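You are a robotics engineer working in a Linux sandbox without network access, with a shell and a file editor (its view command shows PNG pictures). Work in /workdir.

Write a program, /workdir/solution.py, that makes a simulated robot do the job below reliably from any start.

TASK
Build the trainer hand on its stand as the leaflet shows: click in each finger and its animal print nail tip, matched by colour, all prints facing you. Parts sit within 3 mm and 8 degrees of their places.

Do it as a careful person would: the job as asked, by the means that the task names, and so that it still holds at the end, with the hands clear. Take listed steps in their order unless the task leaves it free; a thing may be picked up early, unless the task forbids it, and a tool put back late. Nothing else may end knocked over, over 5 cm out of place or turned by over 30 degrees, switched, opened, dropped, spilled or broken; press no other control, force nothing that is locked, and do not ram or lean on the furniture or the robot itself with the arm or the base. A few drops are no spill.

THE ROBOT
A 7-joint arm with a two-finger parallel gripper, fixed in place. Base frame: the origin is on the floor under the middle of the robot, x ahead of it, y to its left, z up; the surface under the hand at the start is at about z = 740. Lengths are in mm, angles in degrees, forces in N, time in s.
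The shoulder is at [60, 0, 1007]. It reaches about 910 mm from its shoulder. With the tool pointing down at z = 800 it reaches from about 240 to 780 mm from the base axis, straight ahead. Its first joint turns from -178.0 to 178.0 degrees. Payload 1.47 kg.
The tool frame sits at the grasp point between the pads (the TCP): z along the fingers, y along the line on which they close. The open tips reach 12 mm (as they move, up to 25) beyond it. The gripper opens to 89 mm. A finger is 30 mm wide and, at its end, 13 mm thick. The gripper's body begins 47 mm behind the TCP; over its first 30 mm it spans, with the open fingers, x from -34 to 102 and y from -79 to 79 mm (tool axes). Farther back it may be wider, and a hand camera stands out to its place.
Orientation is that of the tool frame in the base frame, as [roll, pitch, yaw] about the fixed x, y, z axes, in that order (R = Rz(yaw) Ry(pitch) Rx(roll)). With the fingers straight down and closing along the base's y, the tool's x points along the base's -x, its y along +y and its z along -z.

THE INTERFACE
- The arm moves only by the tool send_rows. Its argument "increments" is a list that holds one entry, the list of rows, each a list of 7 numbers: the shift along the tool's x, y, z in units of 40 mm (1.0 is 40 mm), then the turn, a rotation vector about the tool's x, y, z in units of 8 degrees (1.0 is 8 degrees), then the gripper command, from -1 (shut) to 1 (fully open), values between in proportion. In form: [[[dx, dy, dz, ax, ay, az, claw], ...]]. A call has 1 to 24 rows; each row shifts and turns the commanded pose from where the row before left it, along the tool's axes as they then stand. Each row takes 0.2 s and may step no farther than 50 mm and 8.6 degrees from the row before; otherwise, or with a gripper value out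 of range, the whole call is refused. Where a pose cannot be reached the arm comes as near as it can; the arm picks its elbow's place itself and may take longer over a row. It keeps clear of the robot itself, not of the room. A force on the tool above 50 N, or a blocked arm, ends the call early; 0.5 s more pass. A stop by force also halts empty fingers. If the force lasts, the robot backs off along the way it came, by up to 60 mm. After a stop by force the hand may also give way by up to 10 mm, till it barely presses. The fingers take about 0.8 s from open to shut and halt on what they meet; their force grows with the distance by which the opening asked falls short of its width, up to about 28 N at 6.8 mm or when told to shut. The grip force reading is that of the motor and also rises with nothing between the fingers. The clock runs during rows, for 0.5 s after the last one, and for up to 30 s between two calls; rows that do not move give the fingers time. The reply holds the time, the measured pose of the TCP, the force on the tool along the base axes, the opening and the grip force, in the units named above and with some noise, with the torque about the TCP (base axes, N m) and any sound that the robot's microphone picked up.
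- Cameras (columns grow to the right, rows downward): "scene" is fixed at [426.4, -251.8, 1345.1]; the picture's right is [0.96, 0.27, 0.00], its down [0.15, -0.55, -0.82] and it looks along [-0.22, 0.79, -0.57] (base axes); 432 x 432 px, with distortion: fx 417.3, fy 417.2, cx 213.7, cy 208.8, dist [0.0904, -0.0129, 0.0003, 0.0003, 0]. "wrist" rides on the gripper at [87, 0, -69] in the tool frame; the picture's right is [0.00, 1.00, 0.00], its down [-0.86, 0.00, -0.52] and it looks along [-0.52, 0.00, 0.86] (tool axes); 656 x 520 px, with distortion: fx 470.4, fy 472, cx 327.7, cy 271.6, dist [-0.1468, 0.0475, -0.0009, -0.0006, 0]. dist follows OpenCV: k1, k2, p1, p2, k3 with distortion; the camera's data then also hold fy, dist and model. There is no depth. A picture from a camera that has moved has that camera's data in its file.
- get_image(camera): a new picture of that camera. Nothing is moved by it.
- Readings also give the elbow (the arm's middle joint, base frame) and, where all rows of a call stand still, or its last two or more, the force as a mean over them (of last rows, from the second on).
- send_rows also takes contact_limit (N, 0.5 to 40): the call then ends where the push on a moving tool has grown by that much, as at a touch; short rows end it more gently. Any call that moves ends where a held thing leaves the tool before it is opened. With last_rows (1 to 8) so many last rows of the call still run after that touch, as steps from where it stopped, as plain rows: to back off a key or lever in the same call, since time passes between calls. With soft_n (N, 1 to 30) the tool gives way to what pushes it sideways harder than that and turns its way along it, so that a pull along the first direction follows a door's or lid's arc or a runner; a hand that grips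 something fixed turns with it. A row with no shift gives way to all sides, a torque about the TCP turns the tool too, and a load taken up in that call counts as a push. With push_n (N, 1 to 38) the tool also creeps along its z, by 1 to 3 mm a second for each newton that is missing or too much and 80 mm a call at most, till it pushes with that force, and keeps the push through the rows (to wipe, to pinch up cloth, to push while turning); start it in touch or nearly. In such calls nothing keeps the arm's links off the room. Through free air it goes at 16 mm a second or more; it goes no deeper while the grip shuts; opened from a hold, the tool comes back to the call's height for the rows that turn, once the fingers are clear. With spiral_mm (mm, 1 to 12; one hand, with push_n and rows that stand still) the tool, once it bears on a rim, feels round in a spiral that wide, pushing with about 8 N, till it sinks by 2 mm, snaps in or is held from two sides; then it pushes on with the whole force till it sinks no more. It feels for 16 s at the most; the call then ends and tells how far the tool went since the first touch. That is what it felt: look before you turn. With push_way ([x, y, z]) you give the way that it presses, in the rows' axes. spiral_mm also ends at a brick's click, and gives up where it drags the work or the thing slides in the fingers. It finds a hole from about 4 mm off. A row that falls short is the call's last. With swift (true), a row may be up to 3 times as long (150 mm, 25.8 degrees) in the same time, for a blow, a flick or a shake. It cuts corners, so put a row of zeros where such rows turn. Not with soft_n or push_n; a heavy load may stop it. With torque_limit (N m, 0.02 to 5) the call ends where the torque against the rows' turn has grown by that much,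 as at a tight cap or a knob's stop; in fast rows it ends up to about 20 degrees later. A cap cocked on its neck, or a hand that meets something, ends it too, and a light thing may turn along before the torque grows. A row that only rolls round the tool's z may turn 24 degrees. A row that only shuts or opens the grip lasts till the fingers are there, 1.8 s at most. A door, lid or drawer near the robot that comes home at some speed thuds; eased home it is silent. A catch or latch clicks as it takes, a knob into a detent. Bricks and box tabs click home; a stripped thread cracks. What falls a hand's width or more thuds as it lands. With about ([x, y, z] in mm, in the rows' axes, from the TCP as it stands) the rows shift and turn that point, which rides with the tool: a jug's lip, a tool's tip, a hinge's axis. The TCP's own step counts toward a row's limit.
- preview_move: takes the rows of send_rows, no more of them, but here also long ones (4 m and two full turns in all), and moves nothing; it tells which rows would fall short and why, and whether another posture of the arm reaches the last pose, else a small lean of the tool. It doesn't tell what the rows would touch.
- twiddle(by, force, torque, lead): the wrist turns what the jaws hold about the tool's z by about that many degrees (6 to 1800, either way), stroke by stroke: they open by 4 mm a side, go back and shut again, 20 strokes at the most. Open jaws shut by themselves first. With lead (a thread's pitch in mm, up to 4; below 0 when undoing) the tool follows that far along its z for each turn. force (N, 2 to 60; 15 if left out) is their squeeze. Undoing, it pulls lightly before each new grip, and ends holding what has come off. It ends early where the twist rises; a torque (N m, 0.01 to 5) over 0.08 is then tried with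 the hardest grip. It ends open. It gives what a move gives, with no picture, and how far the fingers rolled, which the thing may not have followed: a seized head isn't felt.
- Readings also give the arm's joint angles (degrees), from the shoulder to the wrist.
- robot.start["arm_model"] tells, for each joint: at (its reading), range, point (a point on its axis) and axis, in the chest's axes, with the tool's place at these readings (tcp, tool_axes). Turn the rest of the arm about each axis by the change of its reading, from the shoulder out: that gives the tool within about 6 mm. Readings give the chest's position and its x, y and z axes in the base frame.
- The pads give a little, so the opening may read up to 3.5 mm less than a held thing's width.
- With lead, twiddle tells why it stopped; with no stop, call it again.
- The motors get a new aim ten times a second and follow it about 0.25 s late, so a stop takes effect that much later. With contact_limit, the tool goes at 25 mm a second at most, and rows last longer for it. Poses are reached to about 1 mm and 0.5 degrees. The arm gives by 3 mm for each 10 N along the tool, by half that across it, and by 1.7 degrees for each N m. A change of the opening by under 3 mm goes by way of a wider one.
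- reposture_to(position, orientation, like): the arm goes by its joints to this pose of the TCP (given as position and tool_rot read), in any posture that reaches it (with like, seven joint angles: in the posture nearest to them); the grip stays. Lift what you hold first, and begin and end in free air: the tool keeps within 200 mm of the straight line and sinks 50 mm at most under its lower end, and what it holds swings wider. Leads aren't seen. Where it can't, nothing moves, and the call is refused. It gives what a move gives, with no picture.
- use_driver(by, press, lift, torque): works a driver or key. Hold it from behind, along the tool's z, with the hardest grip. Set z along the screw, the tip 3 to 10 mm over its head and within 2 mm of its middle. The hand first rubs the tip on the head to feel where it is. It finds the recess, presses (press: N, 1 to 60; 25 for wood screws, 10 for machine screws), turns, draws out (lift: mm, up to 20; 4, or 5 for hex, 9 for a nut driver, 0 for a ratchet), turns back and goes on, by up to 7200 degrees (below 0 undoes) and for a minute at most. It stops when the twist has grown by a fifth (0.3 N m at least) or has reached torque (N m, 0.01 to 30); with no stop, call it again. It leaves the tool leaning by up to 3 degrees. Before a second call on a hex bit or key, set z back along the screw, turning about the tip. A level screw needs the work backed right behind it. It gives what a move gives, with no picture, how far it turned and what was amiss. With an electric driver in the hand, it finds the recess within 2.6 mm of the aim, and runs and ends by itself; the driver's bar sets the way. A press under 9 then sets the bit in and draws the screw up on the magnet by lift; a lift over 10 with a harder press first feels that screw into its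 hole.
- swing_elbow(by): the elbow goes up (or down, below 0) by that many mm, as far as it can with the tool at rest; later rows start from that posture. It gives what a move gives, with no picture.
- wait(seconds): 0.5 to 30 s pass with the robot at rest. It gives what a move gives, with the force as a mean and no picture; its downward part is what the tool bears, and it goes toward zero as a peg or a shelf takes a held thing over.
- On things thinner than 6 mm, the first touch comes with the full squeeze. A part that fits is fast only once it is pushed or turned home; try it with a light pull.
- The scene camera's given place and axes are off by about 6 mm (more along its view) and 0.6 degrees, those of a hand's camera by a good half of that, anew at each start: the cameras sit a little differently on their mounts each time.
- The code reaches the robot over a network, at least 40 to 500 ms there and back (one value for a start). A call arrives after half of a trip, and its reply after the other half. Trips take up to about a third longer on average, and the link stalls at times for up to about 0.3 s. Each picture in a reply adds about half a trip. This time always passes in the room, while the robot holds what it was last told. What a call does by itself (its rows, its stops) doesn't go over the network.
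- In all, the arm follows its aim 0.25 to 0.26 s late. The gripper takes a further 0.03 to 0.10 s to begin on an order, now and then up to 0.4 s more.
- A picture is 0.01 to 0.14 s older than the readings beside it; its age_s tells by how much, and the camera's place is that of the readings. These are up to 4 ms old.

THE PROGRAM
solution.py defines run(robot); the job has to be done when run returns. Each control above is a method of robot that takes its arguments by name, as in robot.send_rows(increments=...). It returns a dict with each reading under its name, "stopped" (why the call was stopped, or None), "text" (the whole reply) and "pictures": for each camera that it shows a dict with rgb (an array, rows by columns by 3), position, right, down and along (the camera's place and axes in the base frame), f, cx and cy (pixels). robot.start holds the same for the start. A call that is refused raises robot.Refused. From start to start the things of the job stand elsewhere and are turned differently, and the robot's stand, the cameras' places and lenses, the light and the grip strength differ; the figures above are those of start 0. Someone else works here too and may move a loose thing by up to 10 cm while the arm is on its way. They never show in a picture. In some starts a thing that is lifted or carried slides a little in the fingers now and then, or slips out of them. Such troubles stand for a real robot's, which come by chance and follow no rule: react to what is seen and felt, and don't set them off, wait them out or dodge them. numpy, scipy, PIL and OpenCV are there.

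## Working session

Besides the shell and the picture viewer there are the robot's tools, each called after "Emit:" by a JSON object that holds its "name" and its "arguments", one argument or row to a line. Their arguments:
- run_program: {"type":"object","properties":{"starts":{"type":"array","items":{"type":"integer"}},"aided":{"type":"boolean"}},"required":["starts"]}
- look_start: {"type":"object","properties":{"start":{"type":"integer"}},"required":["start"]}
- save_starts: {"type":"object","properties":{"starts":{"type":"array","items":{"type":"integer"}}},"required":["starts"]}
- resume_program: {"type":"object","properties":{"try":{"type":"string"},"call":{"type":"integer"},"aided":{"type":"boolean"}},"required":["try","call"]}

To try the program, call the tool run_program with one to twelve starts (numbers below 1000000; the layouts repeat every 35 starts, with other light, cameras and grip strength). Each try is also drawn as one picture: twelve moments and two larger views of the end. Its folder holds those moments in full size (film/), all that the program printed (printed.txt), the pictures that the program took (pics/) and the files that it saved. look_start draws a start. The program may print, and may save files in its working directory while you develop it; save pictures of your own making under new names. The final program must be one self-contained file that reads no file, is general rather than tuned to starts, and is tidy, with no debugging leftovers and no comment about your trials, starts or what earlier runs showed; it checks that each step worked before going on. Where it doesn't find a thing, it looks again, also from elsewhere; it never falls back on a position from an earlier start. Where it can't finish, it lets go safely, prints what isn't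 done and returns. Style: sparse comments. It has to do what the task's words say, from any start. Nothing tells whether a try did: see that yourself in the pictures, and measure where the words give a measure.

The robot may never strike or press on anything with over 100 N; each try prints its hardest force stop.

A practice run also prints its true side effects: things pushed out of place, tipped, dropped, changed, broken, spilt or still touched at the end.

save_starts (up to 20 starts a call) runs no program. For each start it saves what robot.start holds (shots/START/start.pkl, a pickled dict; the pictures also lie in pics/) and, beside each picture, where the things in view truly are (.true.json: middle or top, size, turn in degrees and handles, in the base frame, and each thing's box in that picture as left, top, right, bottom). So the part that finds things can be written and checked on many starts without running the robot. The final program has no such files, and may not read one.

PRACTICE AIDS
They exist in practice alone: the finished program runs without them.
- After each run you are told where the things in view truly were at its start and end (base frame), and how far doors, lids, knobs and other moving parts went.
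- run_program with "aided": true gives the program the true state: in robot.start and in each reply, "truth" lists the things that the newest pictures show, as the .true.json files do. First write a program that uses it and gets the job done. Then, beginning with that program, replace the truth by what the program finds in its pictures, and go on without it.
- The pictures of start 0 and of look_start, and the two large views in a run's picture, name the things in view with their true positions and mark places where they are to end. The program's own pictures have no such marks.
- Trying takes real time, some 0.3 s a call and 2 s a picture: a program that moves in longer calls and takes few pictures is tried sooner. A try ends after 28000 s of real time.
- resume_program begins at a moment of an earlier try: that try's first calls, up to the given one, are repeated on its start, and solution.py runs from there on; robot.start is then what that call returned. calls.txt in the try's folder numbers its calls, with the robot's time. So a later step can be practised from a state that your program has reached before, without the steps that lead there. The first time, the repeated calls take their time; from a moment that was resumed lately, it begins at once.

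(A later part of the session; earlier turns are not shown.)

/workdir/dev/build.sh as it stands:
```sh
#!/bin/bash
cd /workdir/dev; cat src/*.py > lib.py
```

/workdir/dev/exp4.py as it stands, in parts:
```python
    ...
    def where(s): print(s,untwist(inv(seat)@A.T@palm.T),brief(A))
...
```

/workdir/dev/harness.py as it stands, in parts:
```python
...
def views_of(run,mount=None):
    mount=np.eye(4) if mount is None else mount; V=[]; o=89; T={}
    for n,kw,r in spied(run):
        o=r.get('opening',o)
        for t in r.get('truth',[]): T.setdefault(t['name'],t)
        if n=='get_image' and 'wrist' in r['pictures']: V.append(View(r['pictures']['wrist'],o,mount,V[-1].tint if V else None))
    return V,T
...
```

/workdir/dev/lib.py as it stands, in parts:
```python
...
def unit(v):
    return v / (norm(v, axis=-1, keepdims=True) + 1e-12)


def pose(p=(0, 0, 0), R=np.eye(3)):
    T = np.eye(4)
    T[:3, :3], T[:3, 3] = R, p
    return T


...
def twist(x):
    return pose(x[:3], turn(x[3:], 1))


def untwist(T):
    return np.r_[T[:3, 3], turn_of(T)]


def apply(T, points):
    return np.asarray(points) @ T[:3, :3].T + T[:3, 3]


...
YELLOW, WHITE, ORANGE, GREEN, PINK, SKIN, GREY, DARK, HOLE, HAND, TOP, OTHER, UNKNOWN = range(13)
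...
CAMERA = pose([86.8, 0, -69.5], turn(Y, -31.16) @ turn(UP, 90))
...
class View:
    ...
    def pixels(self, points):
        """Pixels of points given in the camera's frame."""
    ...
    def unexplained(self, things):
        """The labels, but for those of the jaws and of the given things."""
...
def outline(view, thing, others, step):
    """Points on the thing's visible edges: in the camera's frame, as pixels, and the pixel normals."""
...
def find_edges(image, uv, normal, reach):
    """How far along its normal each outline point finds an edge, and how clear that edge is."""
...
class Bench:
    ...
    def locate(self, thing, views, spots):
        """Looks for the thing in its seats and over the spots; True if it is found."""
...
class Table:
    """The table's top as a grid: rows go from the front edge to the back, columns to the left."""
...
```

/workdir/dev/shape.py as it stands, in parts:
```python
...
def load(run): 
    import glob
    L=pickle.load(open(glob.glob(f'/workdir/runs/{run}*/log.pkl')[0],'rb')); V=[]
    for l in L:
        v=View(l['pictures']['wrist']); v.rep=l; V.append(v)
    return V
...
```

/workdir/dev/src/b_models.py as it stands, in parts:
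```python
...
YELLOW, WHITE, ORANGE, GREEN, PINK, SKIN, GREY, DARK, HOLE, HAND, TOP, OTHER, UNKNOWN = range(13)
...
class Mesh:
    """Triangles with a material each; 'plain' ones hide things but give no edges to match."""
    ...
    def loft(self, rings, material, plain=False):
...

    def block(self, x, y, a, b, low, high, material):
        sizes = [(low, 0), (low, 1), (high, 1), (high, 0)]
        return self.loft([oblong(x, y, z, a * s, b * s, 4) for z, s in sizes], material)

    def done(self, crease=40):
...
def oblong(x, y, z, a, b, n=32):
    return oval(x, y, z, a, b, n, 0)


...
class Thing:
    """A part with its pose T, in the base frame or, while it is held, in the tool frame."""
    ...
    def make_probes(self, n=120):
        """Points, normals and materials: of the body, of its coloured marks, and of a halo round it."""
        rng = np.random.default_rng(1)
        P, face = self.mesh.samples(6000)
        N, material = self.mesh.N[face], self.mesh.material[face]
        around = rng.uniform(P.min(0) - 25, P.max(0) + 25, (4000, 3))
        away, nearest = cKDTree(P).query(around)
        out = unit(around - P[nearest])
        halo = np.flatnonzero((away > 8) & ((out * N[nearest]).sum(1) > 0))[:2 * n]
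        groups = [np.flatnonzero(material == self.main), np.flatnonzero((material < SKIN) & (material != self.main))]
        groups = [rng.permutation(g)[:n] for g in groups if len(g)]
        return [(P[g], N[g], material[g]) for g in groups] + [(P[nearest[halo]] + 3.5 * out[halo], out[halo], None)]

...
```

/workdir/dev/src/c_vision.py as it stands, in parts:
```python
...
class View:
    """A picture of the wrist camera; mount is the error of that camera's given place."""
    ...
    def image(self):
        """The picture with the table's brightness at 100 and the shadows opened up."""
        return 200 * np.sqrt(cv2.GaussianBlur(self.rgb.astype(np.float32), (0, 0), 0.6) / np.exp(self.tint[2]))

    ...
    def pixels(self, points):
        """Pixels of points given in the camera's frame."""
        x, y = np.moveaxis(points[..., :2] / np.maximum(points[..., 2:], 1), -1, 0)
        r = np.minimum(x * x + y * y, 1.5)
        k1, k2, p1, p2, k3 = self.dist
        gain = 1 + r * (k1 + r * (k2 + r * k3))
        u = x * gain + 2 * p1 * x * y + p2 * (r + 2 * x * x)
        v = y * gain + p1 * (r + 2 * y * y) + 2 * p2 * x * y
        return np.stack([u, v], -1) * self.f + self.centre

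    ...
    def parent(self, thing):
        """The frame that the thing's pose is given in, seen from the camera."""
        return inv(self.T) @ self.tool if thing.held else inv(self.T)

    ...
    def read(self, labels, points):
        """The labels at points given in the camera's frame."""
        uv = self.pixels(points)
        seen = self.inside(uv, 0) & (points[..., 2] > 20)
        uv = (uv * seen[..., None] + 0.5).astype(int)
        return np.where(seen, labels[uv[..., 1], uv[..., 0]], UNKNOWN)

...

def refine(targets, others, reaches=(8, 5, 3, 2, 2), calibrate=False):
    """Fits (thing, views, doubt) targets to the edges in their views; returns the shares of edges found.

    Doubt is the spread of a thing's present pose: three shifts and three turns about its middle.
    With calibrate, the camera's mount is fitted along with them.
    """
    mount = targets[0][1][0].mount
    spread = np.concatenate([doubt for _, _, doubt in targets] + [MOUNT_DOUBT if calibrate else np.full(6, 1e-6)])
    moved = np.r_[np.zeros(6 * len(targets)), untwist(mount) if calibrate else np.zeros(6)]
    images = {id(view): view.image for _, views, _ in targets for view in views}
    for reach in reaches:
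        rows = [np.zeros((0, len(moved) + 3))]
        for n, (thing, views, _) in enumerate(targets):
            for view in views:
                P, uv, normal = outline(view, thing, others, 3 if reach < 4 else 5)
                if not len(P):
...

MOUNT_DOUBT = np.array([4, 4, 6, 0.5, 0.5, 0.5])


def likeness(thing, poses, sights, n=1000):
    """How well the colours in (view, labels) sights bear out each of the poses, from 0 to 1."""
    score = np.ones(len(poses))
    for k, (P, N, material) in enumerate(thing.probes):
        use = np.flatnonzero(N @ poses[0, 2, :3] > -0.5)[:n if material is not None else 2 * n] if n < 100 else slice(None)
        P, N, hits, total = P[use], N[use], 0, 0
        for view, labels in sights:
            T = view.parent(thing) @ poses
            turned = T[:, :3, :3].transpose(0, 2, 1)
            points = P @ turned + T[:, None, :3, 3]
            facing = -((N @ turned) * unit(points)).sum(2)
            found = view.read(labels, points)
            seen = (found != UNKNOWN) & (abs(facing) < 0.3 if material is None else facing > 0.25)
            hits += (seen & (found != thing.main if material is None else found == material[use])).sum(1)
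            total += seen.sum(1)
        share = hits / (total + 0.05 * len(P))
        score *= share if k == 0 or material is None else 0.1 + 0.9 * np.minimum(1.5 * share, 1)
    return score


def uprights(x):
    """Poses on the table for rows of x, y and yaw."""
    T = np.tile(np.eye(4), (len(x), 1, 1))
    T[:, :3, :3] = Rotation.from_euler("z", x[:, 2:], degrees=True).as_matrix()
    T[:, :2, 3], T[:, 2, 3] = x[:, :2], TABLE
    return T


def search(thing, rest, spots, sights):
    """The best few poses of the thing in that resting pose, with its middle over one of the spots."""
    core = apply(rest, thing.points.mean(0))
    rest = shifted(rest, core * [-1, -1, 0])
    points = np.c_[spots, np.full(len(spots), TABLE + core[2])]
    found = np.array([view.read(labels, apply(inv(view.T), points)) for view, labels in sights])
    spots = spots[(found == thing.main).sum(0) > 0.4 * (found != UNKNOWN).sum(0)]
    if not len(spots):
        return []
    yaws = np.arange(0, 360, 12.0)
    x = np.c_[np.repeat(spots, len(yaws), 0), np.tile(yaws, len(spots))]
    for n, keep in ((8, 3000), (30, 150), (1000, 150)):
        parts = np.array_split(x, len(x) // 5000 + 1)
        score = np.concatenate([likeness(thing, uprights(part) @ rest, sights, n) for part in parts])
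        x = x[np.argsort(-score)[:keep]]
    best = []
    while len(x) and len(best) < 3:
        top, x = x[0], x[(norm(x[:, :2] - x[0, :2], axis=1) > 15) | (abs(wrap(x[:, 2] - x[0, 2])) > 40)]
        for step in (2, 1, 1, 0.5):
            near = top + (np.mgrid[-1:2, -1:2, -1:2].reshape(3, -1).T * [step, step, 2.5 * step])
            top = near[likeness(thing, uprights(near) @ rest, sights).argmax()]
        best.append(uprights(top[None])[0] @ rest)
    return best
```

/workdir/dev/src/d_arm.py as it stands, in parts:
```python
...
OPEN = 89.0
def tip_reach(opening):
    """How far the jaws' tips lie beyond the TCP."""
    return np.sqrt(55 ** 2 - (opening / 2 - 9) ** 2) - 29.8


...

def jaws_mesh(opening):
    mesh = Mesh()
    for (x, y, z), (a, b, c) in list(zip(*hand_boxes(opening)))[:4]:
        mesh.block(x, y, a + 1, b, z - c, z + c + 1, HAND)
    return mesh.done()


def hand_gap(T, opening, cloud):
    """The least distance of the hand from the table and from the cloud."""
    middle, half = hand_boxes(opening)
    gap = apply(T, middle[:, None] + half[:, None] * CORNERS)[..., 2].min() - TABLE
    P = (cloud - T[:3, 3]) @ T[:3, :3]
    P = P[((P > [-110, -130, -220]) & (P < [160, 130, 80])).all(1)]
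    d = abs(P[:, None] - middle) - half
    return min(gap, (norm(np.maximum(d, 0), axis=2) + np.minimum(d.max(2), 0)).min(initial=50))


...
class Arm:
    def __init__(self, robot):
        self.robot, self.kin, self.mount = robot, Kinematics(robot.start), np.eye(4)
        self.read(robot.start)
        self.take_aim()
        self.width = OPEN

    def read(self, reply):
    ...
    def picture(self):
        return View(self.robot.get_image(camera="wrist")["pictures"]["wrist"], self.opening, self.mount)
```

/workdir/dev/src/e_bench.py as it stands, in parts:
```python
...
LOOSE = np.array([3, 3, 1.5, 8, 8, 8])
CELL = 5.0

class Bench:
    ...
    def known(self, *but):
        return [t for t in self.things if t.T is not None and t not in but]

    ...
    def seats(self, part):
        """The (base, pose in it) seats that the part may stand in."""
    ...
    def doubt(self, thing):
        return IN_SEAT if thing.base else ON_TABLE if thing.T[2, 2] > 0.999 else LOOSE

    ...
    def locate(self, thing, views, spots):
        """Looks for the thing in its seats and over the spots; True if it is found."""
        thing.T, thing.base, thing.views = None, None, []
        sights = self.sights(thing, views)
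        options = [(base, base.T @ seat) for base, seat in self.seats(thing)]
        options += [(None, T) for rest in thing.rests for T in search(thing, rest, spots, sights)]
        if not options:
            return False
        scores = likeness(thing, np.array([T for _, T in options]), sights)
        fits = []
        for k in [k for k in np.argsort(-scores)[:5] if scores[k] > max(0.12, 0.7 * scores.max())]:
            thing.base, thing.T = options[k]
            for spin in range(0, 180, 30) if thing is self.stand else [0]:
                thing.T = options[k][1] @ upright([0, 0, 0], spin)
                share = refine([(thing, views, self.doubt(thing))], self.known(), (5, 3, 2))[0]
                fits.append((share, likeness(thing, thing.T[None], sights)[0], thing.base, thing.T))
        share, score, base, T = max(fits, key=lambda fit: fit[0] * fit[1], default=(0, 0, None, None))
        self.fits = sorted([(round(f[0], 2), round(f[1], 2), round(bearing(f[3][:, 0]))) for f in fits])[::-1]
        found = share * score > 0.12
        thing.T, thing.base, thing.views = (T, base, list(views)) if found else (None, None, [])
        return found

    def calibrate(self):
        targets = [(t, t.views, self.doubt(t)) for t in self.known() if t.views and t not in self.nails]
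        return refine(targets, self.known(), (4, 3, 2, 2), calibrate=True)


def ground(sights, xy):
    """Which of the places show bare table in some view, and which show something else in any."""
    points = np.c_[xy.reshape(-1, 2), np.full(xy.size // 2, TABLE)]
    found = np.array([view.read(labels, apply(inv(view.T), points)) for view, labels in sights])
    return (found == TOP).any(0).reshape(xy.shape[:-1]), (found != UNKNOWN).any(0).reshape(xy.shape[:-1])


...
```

View /tmp/a.png

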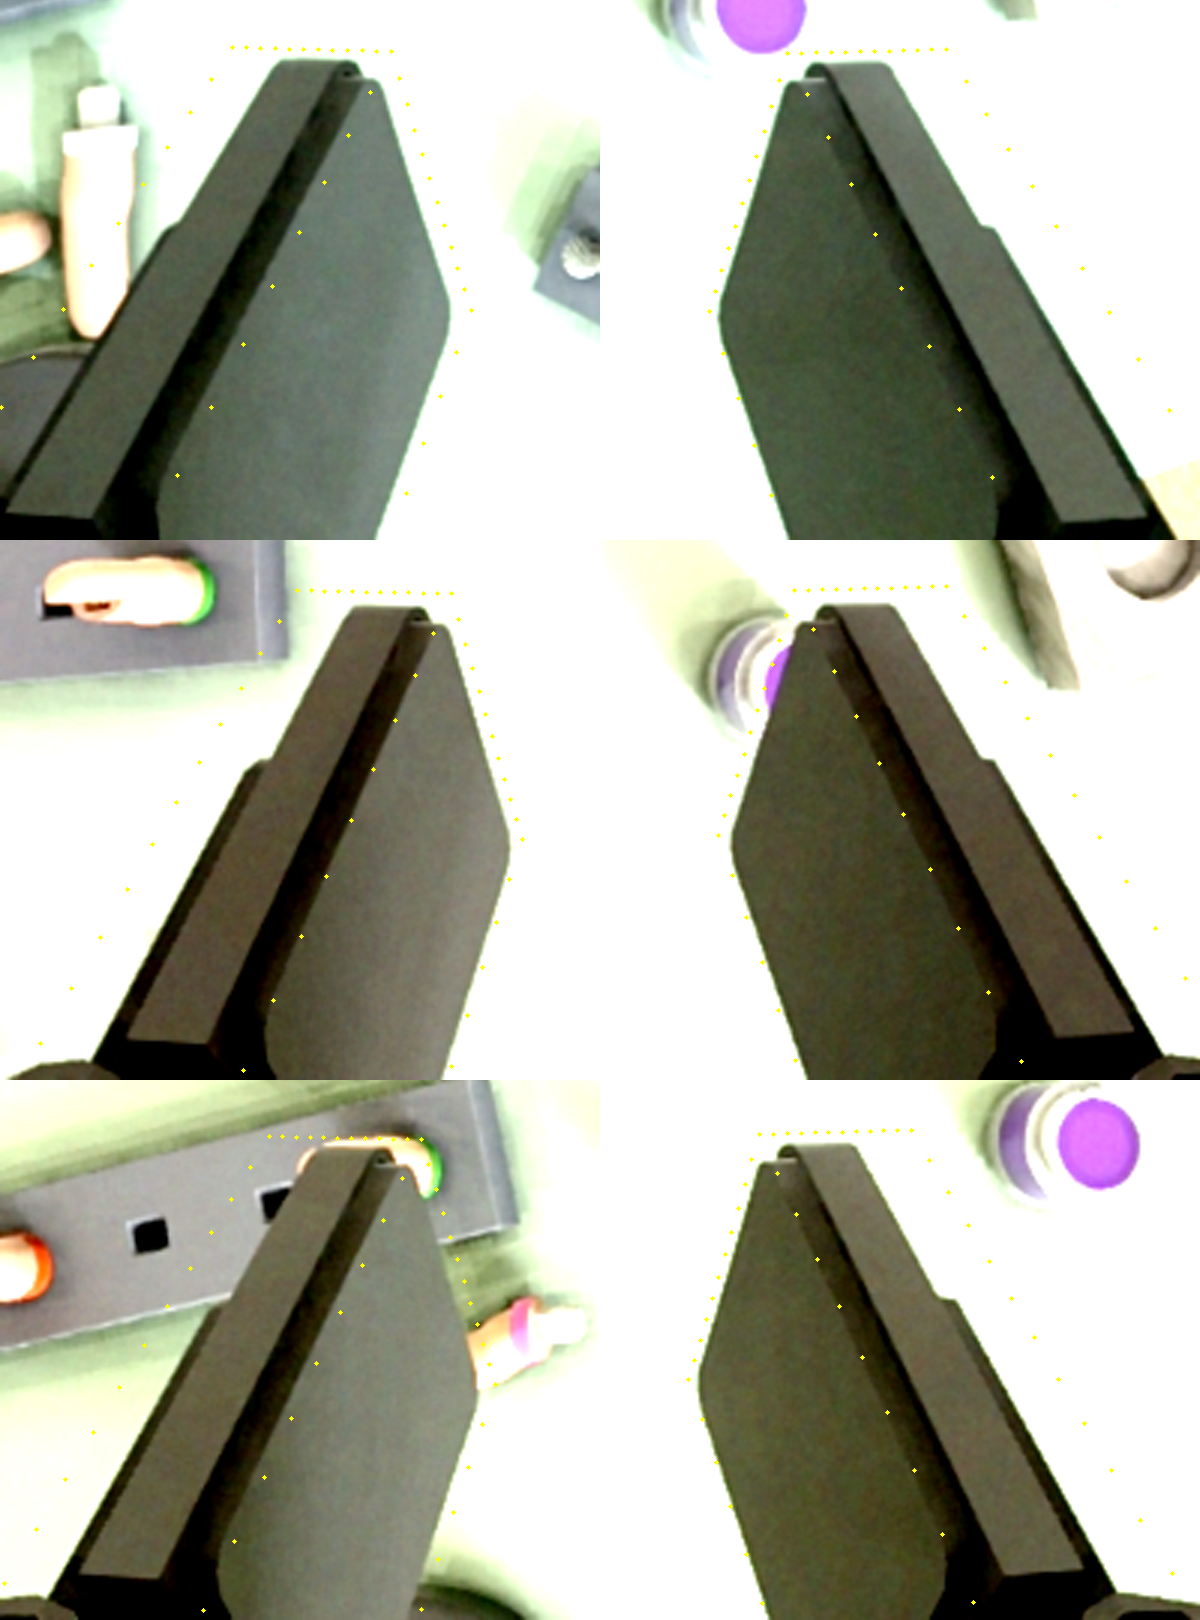

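```bash
cd /workdir/dev; cat > /tmp/j2.py <<'E'
from harness import *
from scipy.optimize import least_squares
L=pickle.load(open('/workdir/dev/labels.pkl','rb'))
D=[]
for run in L:
    if run[2]!='4': continue
    V,T=views_of(run,twist(L[run][0])); D.append((V[0],np.median([v.image for v in V],0).astype(np.float32),run))
def segs(p):
    y0,z0,hw,t,z1,pw,dx,dy=p; y=44.45+y0; z=12.2+z0; zz=12.2+z1
    S=[([hw-4,y,z],[-hw+4,y,z]),([-hw,y,z-4],[-hw,y,z-24]),([pw,y+3.3,zz],[pw,y+t-1.2,zz]),([pw,y+t,zz-3],[pw,y+t,zz-14])]
    return [np.linspace(a,b,8)*[1,s,1]+[dx*0,dy,0] for a,b in S for s in(-1,1)]
p=np.array([1.2,-1,14.5,7.5,-.8,14.5,0,0]); M=np.array([untwist(v.mount) for v,_,_ in D]); M0=M.copy()
def proj(v,P,m): return v.pixels(apply(inv(CAMERA@twist(m)),P))
for reach in (10,6,3,2):
    obs=[]
    for (v,im,run),m in zip(D,M):
        o=[]
        for P in segs(p):
            uv=proj(v,P,m); n=unit(np.gradient(uv,axis=0))[:,::-1]*[1,-1]; off,w=find_edges(im,uv,n,reach); o.append((uv+n*off[:,None],n,w))
        obs.append(o)
    def res(x):
        r=[]
        for k,((v,im,run),o) in enumerate(zip(D,obs)):
            m=x[8+6*k:14+6*k]
            for P,(uv,n,w) in zip(segs(x[:8]),o): r.append(((proj(v,P,m)-uv)*n).sum(1)*w)
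            r.append((m-M0[k])/[.7,.7,.7,.1,.1,.1])
        r.append([(x[2]-14.5)*2,(x[5]-14.7)*2,x[6]])
        return np.concatenate(r)
    x=least_squares(res,np.r_[p,M.ravel()],loss='soft_l1').x; p=x[:8]; M=x[8:].reshape(-1,6); print(p,np.std(res(x)))
print(np.c_[M0,M-M0])
E
/tmp/py /tmp/j2.py
```

```text
[ 0.26 -1.07 14.71  7.5  -1.36 15.2   0.    0.09] 0.6621312200914882
[ 0.26 -1.07 14.71  7.41 -1.48 15.33 -0.    0.09] 0.5932123446161159
[ 0.27 -1.06 14.69  7.45 -1.41 15.26  0.    0.1 ] 0.36896094718696026
[ 0.29 -1.02 14.7   7.39 -1.47 15.32 -0.    0.09] 0.301619420523839
[[-3.55 -0.95 -5.02 -0.09 -0.17  0.06 -0.43 -0.48 -0.32  0.02 -0.02  0.01]
 [ 0.72  0.34  2.52  0.42  0.04 -0.08  0.59  0.25  0.34 -0.01  0.01 -0.02]
 [-0.58 -3.14 -1.83 -0.32 -0.31 -0.15 -0.03 -0.3   0.12  0.02 -0.03 -0.07]
 [-0.37  0.15 -0.53 -0.01 -0.07  0.05  0.25  1.08  0.87 -0.01 -0.01 -0.03]
 [ 1.42 -0.52 -7.63  0.18 -0.35  0.19 -0.64 -0.85 -0.55  0.02 -0.05 -0.12]
 [ 0.45 -3.47  2.85 -0.56 -0.49 -0.25 -0.1   0.03  0.2   0.   -0.03 -0.05]
 [ 0.66 -1.68 -2.95  0.07  0.1   0.25  0.51  0.16  0.04 -0.01 -0.   -0.06]
 [ 0.41 -5.4  -3.71 -0.12  0.11 -0.18 -0.15 -0.18 -0.12  0.   -0.   -0.01]
 [ 2.07 -1.41  6.4  -0.35  0.07 -0.48  0.07  1.24  0.19 -0.02 -0.01  0.01]
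 [ 2.45  1.55 -2.79 -0.22 -0.55 -0.09  0.31  0.09  0.55  0.   -0.   -0.02]
 [-0.99 -4.53 -4.01 -0.08 -0.18 -0.14 -0.63  0.26 -1.23 -0.01  0.    0.18]
 [-2.17 -1.96 -2.22 -0.33  0.11  0.08  0.14 -0.24 -0.15 -0.   -0.01 -0.05]]
```

```bash
cd /workdir/dev; python3 - <<'E'
s=open('src/b_models.py').read()
s=s.replace('''    def block(self, x, y, a, b, low, high, material):
        sizes = [(low, 0), (low, 1), (high, 1), (high, 0)]
        return self.loft([oblong(x, y, z, a * s, b * s, 4) for z, s in sizes], material)''','''    def block(self, x, y, a, b, low, high, material, plain=False):
        sizes = [(low, 0), (low, 1), (high, 1), (high, 0)]
        return self.loft([oblong(x, y, z, a * s, b * s, 4) for z, s in sizes], material, plain)''')
s=s.replace("around = rng.uniform(P.min(0) - 25, P.max(0) + 25, (4000, 3))","around = rng.uniform(P.min(0) - 40, P.max(0) + 40, (4000, 3))")
s=s.replace("[:2 * n]\n        groups","[:5 * n]\n        groups")
open('src/b_models.py','w').write(s)
s=open('src/d_arm.py').read()
i,j=s.index("def jaws_mesh"),s.index("def hand_gap")
s=s[:i]+'''def jaws_mesh(opening):
    """The jaws as they look: a pad on a plate, with a rib and a link behind it."""
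    mesh, y, z = Mesh(), max(opening, 0) / 2 + 0.3, tip_reach(opening)
    for side in (-1, 1):
        mesh.block(0, side * (y + 1.1), 14.7, 1.1, z - 40, z - 1.0, HAND)
        mesh.block(0, side * (y + 4.8), 15.3, 2.6, z - 18, z - 1.45, HAND)
        mesh.block(0, side * (y + 5.6), 15.6, 3.5, z - 40, z - 17.9, HAND, True)
        mesh.block(0, side * (y + 12), 19, 12, z - 50, z - 38, HAND, True)
    return mesh.done(170)


'''+s[j:]
s=s.replace('''        return View(self.robot.get_image(camera="wrist")["pictures"]["wrist"], self.opening, self.mount)''','''        view = View(self.robot.get_image(camera="wrist")["pictures"]["wrist"], self.opening, self.mount, self.tint)
        self.tint = view.tint
        return view''')
s=s.replace("        self.width = OPEN\n","        self.width, self.tint = OPEN, None\n")
open('src/d_arm.py','w').write(s)
s=open('src/c_vision.py').read()
i,j=s.index("def likeness"),s.index("def uprights")
s=s[:i]+'''def likeness(thing, poses, sights, n=None):
    """How well the colours in (view, labels) sights bear out each pose, from 0 to 1; n limits the points."""
    score = np.ones(len(poses))
    for k, (P, N, material) in enumerate(thing.probes):
        halo, rise = material is None, N @ poses[0, 2, :3]
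        use = np.flatnonzero((abs(rise) < 0.4 if halo else rise > 0.3) | (n is None))[:n and n * (1 + 2 * halo)]
        P, N, hits, total = P[use].astype(np.float32), N[use].astype(np.float32), 0, 0
        for view, labels in sights:
            T = (view.parent(thing) @ poses).astype(np.float32)
            turned = T[:, :3, :3].transpose(0, 2, 1)
            points = P @ turned + T[:, None, :3, 3]
            facing = -np.einsum("ijk,ijk->ij", N @ turned, points) / np.sqrt(np.einsum("ijk,ijk->ij", points, points))
            found = view.read(labels, points)
            seen = (found != UNKNOWN) & (abs(facing) < 0.16 if halo else facing > 0.25)
            hits += (seen & (found != thing.main if halo else found == material[use])).sum(1)
            total += seen.sum(1)
        share = hits / (total + 0.03 * len(P) + 0.5)
        score *= share ** 2 if k == 0 or halo else 0.1 + 0.9 * np.minimum(1.5 * share, 1)
    return score


'''+s[j:]
s=s.replace('''    yaws = np.arange(0, 360, 12.0)
    x = np.c_[np.repeat(spots, len(yaws), 0), np.tile(yaws, len(spots))]
    for n, keep in ((8, 3000), (30, 150), (1000, 150)):''','''    yaws = np.arange(0, 360, 15.0)
    x = np.c_[np.repeat(spots, len(yaws), 0), np.tile(yaws, len(spots))]
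    for n, keep in ((6, 1000), (24, 60), (None, 60)):''')
s=s.replace("while len(x) and len(best) < 3:","while len(x) and len(best) < 2:").replace("for step in (2, 1, 1, 0.5):","for step in (2, 1.5, 1):")
s=s.replace('''        k1, k2, p1, p2, k3 = self.dist''','''        k1, k2, p1, p2, k3 = self.dist.tolist()''')
open('src/c_vision.py','w').write(s)
s=open('src/e_bench.py').read()
s=s.replace('''        options = [(base, base.T @ seat) for base, seat in self.seats(thing)]
        options += [(None, T) for rest in thing.rests for T in search(thing, rest, spots, sights)]
        if not options:
            return False
        scores''','''        options = [(base, base.T @ seat) for base, seat in self.seats(thing)]
        if not options or likeness(thing, np.array([T for _, T in options]), sights).max() < 0.3:
            options += [(None, T) for rest in thing.rests for T in search(thing, rest, spots, sights)]
        if not options:
            return False
        scores''')
s=s.replace('''    def calibrate(self):
        targets = [(t, t.views, self.doubt(t)) for t in self.known() if t.views and t not in self.nails]
        return refine(targets, self.known(), (4, 3, 2, 2), calibrate=True)
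''','''    def calibrate(self, views, reaches=(5, 3, 2, 2)):
        """Fits the camera's mount to the jaws in these views and to all that has been seen."""
        jaws = Thing("jaws", views[0].hand)
        jaws.T, jaws.held = np.eye(4), True
        targets = [(t, t.views, self.doubt(t)) for t in self.known() if t.views and t not in self.nails]
        return refine(targets + [(jaws, views, np.full(6, 0.08))], self.known(), reaches, calibrate=True)
''')
open('src/e_bench.py','w').write(s)
E
./build.sh; cat > /tmp/j3.py <<'E'
from harness import *
L=pickle.load(open('/workdir/dev/labels.pkl','rb')); B=Bench()
for run in L:
    V,T=views_of(run+'/../'+run); V=V[:5 if run[2]=='4' else 3]
    s=B.calibrate(V,(40,30,20,12,6,3,2)); print(run,np.array(s),untwist(V[0].mount)-L[run][0])
E
/tmp/py /tmp/j3.py
```

```text
013_start11 [0.84] [-0.66  1.79  0.29  0.28  0.01  0.09]
013_start13 [0.31] [ 2.25  5.86  4.38 -0.03 -0.17  0.48]
013_start15 [0.79] [ 0.73  1.57 -0.03  0.89 -0.4   0.15]
013_start17 [0.78] [ 1.28  1.14  0.46  0.89 -0.5   0.25]
013_start24 [0.81] [-0.67  1.01 -0.08  0.34  0.14 -0.04]
013_start32 [0.8] [ 0.79  1.78  0.19  0.73 -0.49  0.07]
013_start4 [0.83] [ 3.02  1.06  1.07  0.74 -0.81  0.16]
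013_start5 [0.7] [ 1.04  2.1  -0.66  0.61 -0.49  0.02]
014_start35 [0.91] [-2.12  0.96 -0.21  0.76  0.62 -0.12]
014_start36 [0.85] [-1.38  1.16  0.24  0.53  0.8  -0.17]
014_start37 [0.87] [-0.49  2.61 -0.78  1.56  0.12 -0.09]
014_start38 [0.74] [ 0.42  1.67  1.01  0.33 -0.12 -0.03]
014_start41 [0.86] [-1.   -0.9  -0.52  0.01  0.04 -0.2 ]
014_start42 [0.86] [-0.57  3.05 -0.71  1.7   0.14 -0.09]
014_start47 [0.73] [ 0.8   0.43  0.3   0.15 -0.17 -0.06]
014_start51 [0.78] [ 0.37  1.33 -0.45  0.81 -0.25  0.05]
014_start55 [0.67] [-1.89  2.71 -0.91  0.88  0.81 -0.1 ]
014_start61 [0.89] [-1.08  1.45  0.7   0.72  0.52 -0.14]
014_start65 [0.87] [-2.63  2.03 -1.16  0.9   0.77  0.03]
014_start66 [0.83] [ 1.53  1.12 -0.27  0.74 -0.63  0.06]
```

```bash
cd /workdir/dev; python3 - <<'E'
s=open('src/c_vision.py').read()
s=s.replace("reaches=(8, 5, 3, 2, 2), calibrate=False):","reaches=(8, 5, 3, 2, 2), mount_doubt=None):")
s=s.replace("With calibrate, the camera's mount is fitted along with them.","With mount_doubt, the camera's mount is fitted along with them.")
s=s.replace("    mount = targets[0][1][0].mount\n","    mount, calibrate = targets[0][1][0].mount, mount_doubt is not None\n")
s=s.replace("[MOUNT_DOUBT if calibrate else","[mount_doubt if calibrate else")
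s=s.replace('''MOUNT_DOUBT = np.array([4, 4, 6, 0.5, 0.5, 0.5])


''','')
open('src/c_vision.py','w').write(s)
s=open('src/e_bench.py').read()
i,j=s.index("    def calibrate"),s.index("def ground")
s=s[:i]+'''    def calibrate(self, views):
        """Fits the camera's mount to the jaws in these views and to all that has been seen."""
        jaws = Thing("jaws", views[0].hand)
        jaws.T, jaws.held = np.eye(4), True
        targets = [(t, t.views, self.doubt(t)) for t in self.known() if t.views and t not in self.nails]
        if targets:
            return refine(targets + [(jaws, views[:2], np.full(6, 0.2))], self.known(), (5, 3, 2, 2), MOUNT_DOUBT)
        shifts = np.array([pose(d) for d in np.mgrid[-9:10:1.5, -9:10:1.5, -12:13:1.5].reshape(3, -1).T])
        dark = np.mean([view.image[..., 1] for view in views], 0) < 150
        score = likeness(jaws, shifts, [(views[0], np.where(dark, HAND, OTHER))])
        views[0].mount[:] = views[0].mount @ inv(CAMERA) @ inv(shifts[score.argmax()]) @ CAMERA
        return refine([(jaws, views, np.full(6, 0.01))], [], (12, 6, 3, 2), MOUNT_DOUBT * [1, 1, 1, 0.01, 0.01, 0.01])


'''+s[j:]
s=s.replace("CELL = 5.0","MOUNT_DOUBT = np.array([4, 4, 6, 0.5, 0.5, 0.5])\nCELL = 5.0")
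open('src/e_bench.py','w').write(s)
E
./build.sh; sed -i 's/B.calibrate(V,(40,30,20,12,6,3,2))/B.calibrate(V)/' /tmp/j3.py; time /tmp/py /tmp/j3.py
```

```text
013_start11 [0.91] [ 0.    1.35  0.55  0.02 -0.2   0.37]
013_start13 [0.78] [ 6.24 -0.3   9.43 -0.31 -0.35  0.21]
013_start15 [0.67] [-0.23  0.81  0.58  0.28  0.05  0.39]
013_start17 [0.46] [-1.99  1.6   6.48  0.28 -0.13  0.16]
013_start24 [0.4] [-3.27  0.44 -6.23  0.36  0.15 -0.21]
013_start32 [0.48] [ 2.44 -0.15 -5.34  0.07 -0.11 -0.17]
013_start4 [0.31] [ 2.1   4.31 -9.8   0.29 -0.68  0.43]
013_start5 [0.73] [ 0.71  1.91 -0.27  0.31 -0.38 -0.28]
014_start35 [0.88] [-0.99 -0.42 -0.02  0.09  0.16 -0.06]
014_start36 [0.47] [ 1.81 -0.85 -1.67 -0.42 -0.04  0.08]
014_start37 [0.72] [-0.81  0.48  0.07  0.32  0.31  0.15]
014_start38 [0.87] [-0.01  1.09  1.22  0.01  0.07 -0.05]
014_start41 [0.9] [-1.71 -1.27 -0.4  -0.18  0.35 -0.19]
014_start42 [0.73] [-0.97  0.79  0.45  0.56  0.49  0.25]
014_start47 [0.9] [ 0.45  0.02  0.48 -0.07 -0.1  -0.25]
014_start51 [0.89] [ 0.13  0.01  0.03  0.12 -0.11  0.18]
014_start55 [0.37] [ 1.75  4.03 -6.94  0.35 -0.07  0.48]
014_start61 [0.43] [ 0.22 -0.24 -2.36  0.22  0.55  0.09]
014_start65 [0.42] [1.38 2.29 5.71 0.08 0.18 0.14]
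014_start66 [0.88] [ 0.24  0.36 -0.03  0.33 -0.11 -0.08]
real	0m15.386s
user	0m14.160s
sys	0m1.385s
```

```bash
cd /workdir/dev; python3 - <<'E'
s=open('src/e_bench.py').read()
i,j=s.index("        shifts = np.array"),s.index("        return refine([(jaws, views, np.full(6, 0.01))]")
s=s[:i]+'''        view, shifts = views[0], np.mgrid[-10:11, -10:11, -14:15].reshape(3, -1).T
        grey = cv2.GaussianBlur(np.mean([v.image[..., 1] for v in views], 0), (0, 0), 2)
        P, _, normal = outline(view, jaws, [], 6)
        u, v = np.moveaxis(np.clip(view.pixels(P - shifts[:, None]), 0, view.size - 1).astype(int), -1, 0)
        down, right = np.gradient(grey)
        contrast = np.sqrt(abs(right[v, u] * normal[:, 0] + down[v, u] * normal[:, 1])).sum(1)
        view.mount[:] = view.mount @ pose(shifts[contrast.argmax()])
'''+s[j:].replace("(12, 6, 3, 2)","(5, 3, 2)")
open('src/e_bench.py','w').write(s)
E
./build.sh; time /tmp/py /tmp/j3.py
```

```text
013_start11 [0.92] [ 0.    1.33  0.57  0.02 -0.2   0.37]
013_start13 [0.56] [ 6.21  0.45  9.87 -0.31 -0.35  0.21]
013_start15 [0.73] [0.03 0.24 0.65 0.28 0.05 0.39]
013_start17 [0.85] [ 0.42  0.09  0.8   0.28 -0.13  0.16]
013_start24 [0.86] [-0.81  0.99 -0.13  0.36  0.15 -0.21]
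013_start32 [0.82] [-0.3   0.46  0.67  0.07 -0.11 -0.17]
013_start4 [0.81] [ 2.97  0.23  1.49  0.29 -0.68  0.43]
013_start5 [0.73] [ 0.71  1.9  -0.27  0.31 -0.38 -0.28]
014_start35 [0.88] [-0.99 -0.42 -0.01  0.09  0.16 -0.06]
014_start36 [0.88] [ 0.67 -0.51  0.84 -0.42 -0.04  0.08]
014_start37 [0.72] [-0.81  0.48  0.08  0.32  0.31  0.15]
014_start38 [0.87] [-0.01  1.09  1.22  0.01  0.07 -0.05]
014_start41 [0.9] [-1.71 -1.27 -0.4  -0.18  0.35 -0.19]
014_start42 [0.74] [-0.98  0.8   0.45  0.56  0.49  0.25]
014_start47 [0.91] [ 0.45  0.01  0.49 -0.07 -0.1  -0.25]
014_start51 [0.89] [ 0.13  0.01  0.03  0.12 -0.11  0.18]
014_start55 [0.61] [ 0.29  1.45 -0.62  0.35 -0.07  0.47]
014_start61 [0.81] [-0.97  0.61  1.16  0.22  0.55  0.09]
014_start65 [0.92] [-1.17  0.39 -0.74  0.08  0.18  0.14]
014_start66 [0.88] [ 0.24  0.36 -0.02  0.33 -0.11 -0.08]
real	0m10.660s
user	0m9.569s
sys	0m1.280s
```

```bash
cd /workdir/dev; cat > /tmp/d1.py <<'E'
from harness import *
import glob,os
L=pickle.load(open('/workdir/dev/labels.pkl','rb'))
runs=[r for r in L if len(sys.argv)<2 or any(r.endswith('start'+a) for a in sys.argv[1:])]
for run in runs:
    t0=time.time(); V,T=views_of(run+'/../'+run); V=V[:5 if run[2]=='4' else 3]
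    B=Bench(); B.calibrate(V); tab=Table(V); print(run,'table',round(tab.yaw,1),len(tab.spots),'%.1fs'%(time.time()-t0))
    for t in B.things:
        t0=time.time(); ok=B.locate(t,V,tab.spots)
        Tt=[v for k,v in L[run][1].items() if k.endswith(t.name)]
        e=untwist(inv(Tt[0])@t.T).round(0).astype(int).tolist() if ok and Tt else None
        print('  %-18s'%t.name,e,'%.1fs'%(time.time()-t0),[tuple(float(x) for x in f) for f in B.fits[:4]])
        if t in(B.palm,B.fingers[1]): B.calibrate(V)
    print(untwist(V[0].mount),L[run][0])
E
/tmp/py /tmp/d1.py 35 41
```

```text
014_start35 table -45.0 28257 1.2s
  stand              [0, -1, 0, 0, 0, -1] 2.2s [(0.83, 0.57, 115.0), (0.78, 0.55, 145.0), (0.76, 0.6, -155.0), (0.75, 0.58, -125.0)]
  finger holder      [0, 1, 0, 0, 0, 0] 1.1s [(0.59, 0.63, -45.0), (0.59, 0.49, 135.0)]
  tip holder         [-1, 1, 0, 0, 0, -180] 0.9s [(0.74, 0.46, 111.0), (0.33, 0.41, -60.0)]
  palm               None 3.2s []
  thumb              [1, 0, 1, 1, 0, -1] 4.8s [(0.87, 0.7, 159.0), (0.68, 0.67, 174.0), (0.6, 0.53, 177.0), (0.5, 0.57, -61.0)]
  middle finger      [-1, 1, 0, 0, 0, 0] 0.2s [(0.86, 0.48, -45.0), (0.83, 0.46, 135.0)]
  ring finger        None 4.4s [(0.45, 0.26, -171.0), (0.28, 0.23, 0.0), (0.22, 0.39, -1.0)]
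  little finger      [-1, -2, 0, -4, 1, 3] 4.4s [(0.94, 0.65, -121.0), (0.8, 0.64, -127.0), (0.68, 0.65, -127.0), (0.53, 0.62, 91.0)]
  index finger       [-2, -1, -1, 4, 0, -59] 4.4s [(0.96, 0.66, -68.0), (0.91, 0.7, -60.0), (0.77, 0.71, 89.0), (0.62, 0.61, 103.0)]
  leopard nail tip   [167, 324, -18, 26, 112, 112] 0.7s [(0.39, 0.53, 84.0), (0.37, 0.46, -18.0), (0.34, 0.5, -173.0), (0.23, 0.52, -10.0)]
  tiger nail tip     [210, 382, -18, 84, 39, 40] 0.6s [(0.65, 0.32, -18.0)]
  snake nail tip     None 0.6s [(0.17, 0.18, -126.0), (0.07, 0.18, 169.0), (0.0, 0.18, 49.0), (0.0, 0.17, 118.0)]
  cheetah nail tip   [339, 405, -18, 86, 31, 32] 0.8s [(0.39, 0.47, -29.0), (0.37, 0.48, 166.0), (0.36, 0.48, -178.0), (0.25, 0.47, 158.0)]
  zebra nail tip     [-68, 309, -18, 5, -126, -125] 4.0s [(0.49, 0.31, 115.0), (0.33, 0.36, -67.0), (0.33, 0.33, -39.0), (0.31, 0.37, 165.0)]
[-4.06 -1.43 -5.15 -0.05 -0.19  0.  ] [-3.55 -0.95 -5.02 -0.09 -0.17  0.06]
014_start41 table -45.5 28900 1.2s
  stand              [-1, -1, 0, 0, 0, 23] 1.9s [(0.82, 0.65, 149.0), (0.82, 0.62, 151.0), (0.81, 0.66, 122.0), (0.81, 0.63, 121.0)]
  finger holder      [265, -173, 0, 0, 0, 159] 0.9s [(0.39, 0.46, 114.0), (0.36, 0.49, -64.0)]
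  tip holder         [-288, 75, 0, 0, 0, 22] 0.8s [(0.48, 0.3, -45.0), (0.43, 0.28, 135.0)]
  palm               None 3.4s []
  thumb              [10, 1, 9, -32, -47, 44] 4.8s [(0.98, 0.78, 91.0), (0.71, 0.61, 179.0), (0.68, 0.54, 47.0), (0.59, 0.58, 63.0)]
  middle finger      None 4.2s [(0.36, 0.26, -37.0), (0.33, 0.28, -95.0), (0.32, 0.31, -41.0), (0.32, 0.29, 84.0)]
  ring finger        None 4.3s [(0.36, 0.19, 10.0), (0.36, 0.19, -38.0), (0.34, 0.26, 22.0), (0.3, 0.21, 129.0)]
  little finger      [4, -16, -9, -93, -54, -41] 4.1s [(0.39, 0.31, 140.0), (0.32, 0.4, -22.0), (0.21, 0.28, 116.0)]
  index finger       [0, 1, -1, 1, 0, 0] 4.2s [(0.93, 0.56, -153.0), (0.82, 0.57, 10.0), (0.8, 0.59, -146.0), (0.78, 0.58, 18.0)]
  leopard nail tip   [200, 313, -18, -91, -11, 11] 0.7s [(0.5, 0.44, -53.0), (0.43, 0.46, 10.0), (0.4, 0.45, -173.0), (0.35, 0.43, -33.0)]
  tiger nail tip     [240, 362, -19, 82, 43, 44] 0.7s [(0.73, 0.19, 129.0), (0.6, 0.25, -11.0), (0.57, 0.23, 121.0), (0.1, 0.24, -59.0)]
  snake nail tip     None 0.7s [(0.0, 0.39, 116.0), (0.0, 0.37, 168.0), (0.0, 0.36, -141.0), (0.0, 0.34, -100.0)]
  cheetah nail tip   [364, 378, -18, -66, 74, -74] 0.7s [(0.5, 0.43, -163.0), (0.4, 0.46, 50.0), (0.38, 0.5, 156.0), (0.31, 0.44, -168.0)]
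  zebra nail tip     [-135, 232, -17, 23, 120, 112] 3.6s [(0.53, 0.3, 92.0), (0.39, 0.32, -94.0), (0.34, 0.41, 21.0)]
[ 0.65 -1.23 -8.45  0.18 -0.34  0.13] [ 1.42 -0.52 -7.63  0.18 -0.35  0.19]
```

```bash
cd /workdir/dev; cat > /tmp/d2.py <<'E'
from harness import *
L=pickle.load(open('/workdir/dev/labels.pkl','rb')); B=Bench()
for run in ('014_start35','014_start41','014_start51','014_start66'):
    V,T=views_of(run,twist(L[run][0])); S=[(v,v.unexplained([])) for v in V]; print(run)
    for t in B.things:
        Tt=[v for k,v in L[run][1].items() if k.endswith(t.name)][0]; pr=t.probes; out=[]
        for k,g in enumerate(pr):
            P,N,m=g; h=tot=0
            for v,lab in S:
                M=inv(v.T)@Tt; p=apply(M,P); f=-((N@M[:3,:3].T)*unit(p)).sum(1); fo=v.read(lab,p); seen=(fo!=UNKNOWN)&(abs(f)<.16 if m is None else f>.25)
                h+=(seen&(fo!=t.main if m is None else fo==m)).sum(); tot+=seen.sum()
            out.append('%d/%d=%.2f'%(h,tot,h/max(tot,1)))
        print('  ',t.name,out,end='' if 'nail' in t.name else '\n')
    print()
E
/tmp/py /tmp/d2.py
```

```text
014_start35
   stand ['219/241=0.91', '200/216=0.93']
   finger holder ['124/136=0.91', '223/230=0.97']
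   tip holder ['80/91=0.88', '172/172=1.00']
   palm ['56/70=0.80', '17/70=0.24', '158/206=0.77']
   thumb ['146/160=0.91', '122/144=0.85', '262/262=1.00']
   middle finger ['103/107=0.96', '99/100=0.99', '323/330=0.98']
   ring finger ['130/135=0.96', '72/105=0.69', '484/520=0.93']
   little finger ['132/158=0.84', '161/185=0.87', '301/301=1.00']
   index finger ['227/235=0.97', '254/257=0.99', '306/333=0.92']
   leopard nail tip ['1/4=0.25', '173/173=1.00']   tiger nail tip ['1/4=0.25', '140/140=1.00']   snake nail tip ['3/6=0.50', '274/274=1.00']   cheetah nail tip ['58/60=0.97', '404/405=1.00']   zebra nail tip ['20/25=0.80', '425/425=1.00']
014_start41
   stand ['274/294=0.93', '266/290=0.92']
   finger holder ['104/139=0.75', '194/195=0.99']
   tip holder ['85/95=0.89', '258/258=1.00']
   palm ['42/56=0.75', '11/76=0.14', '281/370=0.76']
   thumb ['108/161=0.67', '64/190=0.34', '315/373=0.84']
   middle finger ['102/107=0.95', '118/118=1.00', '295/298=0.99']
   ring finger ['152/158=0.96', '114/136=0.84', '463/479=0.97']
   little finger ['156/163=0.96', '132/151=0.87', '409/427=0.96']
   index finger ['145/172=0.84', '150/212=0.71', '269/275=0.98']
   leopard nail tip ['47/56=0.84', '495/495=1.00']   tiger nail tip ['24/31=0.77', '439/442=0.99']   snake nail tip ['53/59=0.90', '518/518=1.00']   cheetah nail tip ['30/32=0.94', '454/456=1.00']   zebra nail tip ['20/30=0.67', '411/416=0.99']
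014_start51
   stand ['316/340=0.93', '270/290=0.93']
   finger holder ['152/169=0.90', '190/222=0.86']
   tip holder ['78/99=0.79', '208/224=0.93']
   palm ['67/85=0.79', '32/40=0.80', '354/472=0.75']
   thumb ['221/252=0.88', '234/236=0.99', '398/398=1.00']
   middle finger ['145/151=0.96', '161/161=1.00', '352/360=0.98']
   ring finger ['163/172=0.95', '146/173=0.84', '486/487=1.00']
   little finger ['134/140=0.96', '186/219=0.85', '338/338=1.00']
   index finger ['156/167=0.93', '162/169=0.96', '327/327=1.00']
   leopard nail tip ['47/50=0.94', '356/356=1.00']   tiger nail tip ['47/51=0.92', '312/313=1.00']   snake nail tip ['49/50=0.98', '347/350=0.99']   cheetah nail tip ['53/53=1.00', '371/373=0.99']   zebra nail tip ['81/87=0.93', '405/405=1.00']
014_start66
   stand ['140/150=0.93', '159/167=0.95']
   finger holder ['123/155=0.79', '261/268=0.97']
   tip holder ['64/81=0.79', '97/97=1.00']
   palm ['75/81=0.93', '49/55=0.89', '238/300=0.79']
   thumb ['122/134=0.91', '134/142=0.94', '256/256=1.00']
   middle finger ['125/134=0.93', '123/125=0.98', '383/386=0.99']
   ring finger ['147/156=0.94', '109/141=0.77', '611/641=0.95']
   little finger ['103/112=0.92', '167/185=0.90', '248/248=1.00']
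   index finger ['189/223=0.85', '222/272=0.82', '342/342=1.00']
   leopard nail tip ['86/100=0.86', '231/231=1.00']   tiger nail tip ['52/58=0.90', '118/118=1.00']   snake nail tip ['88/95=0.93', '231/231=1.00']   cheetah nail tip ['86/89=0.97', '231/231=1.00']   zebra nail tip ['15/88=0.17', '236/236=1.00']
```

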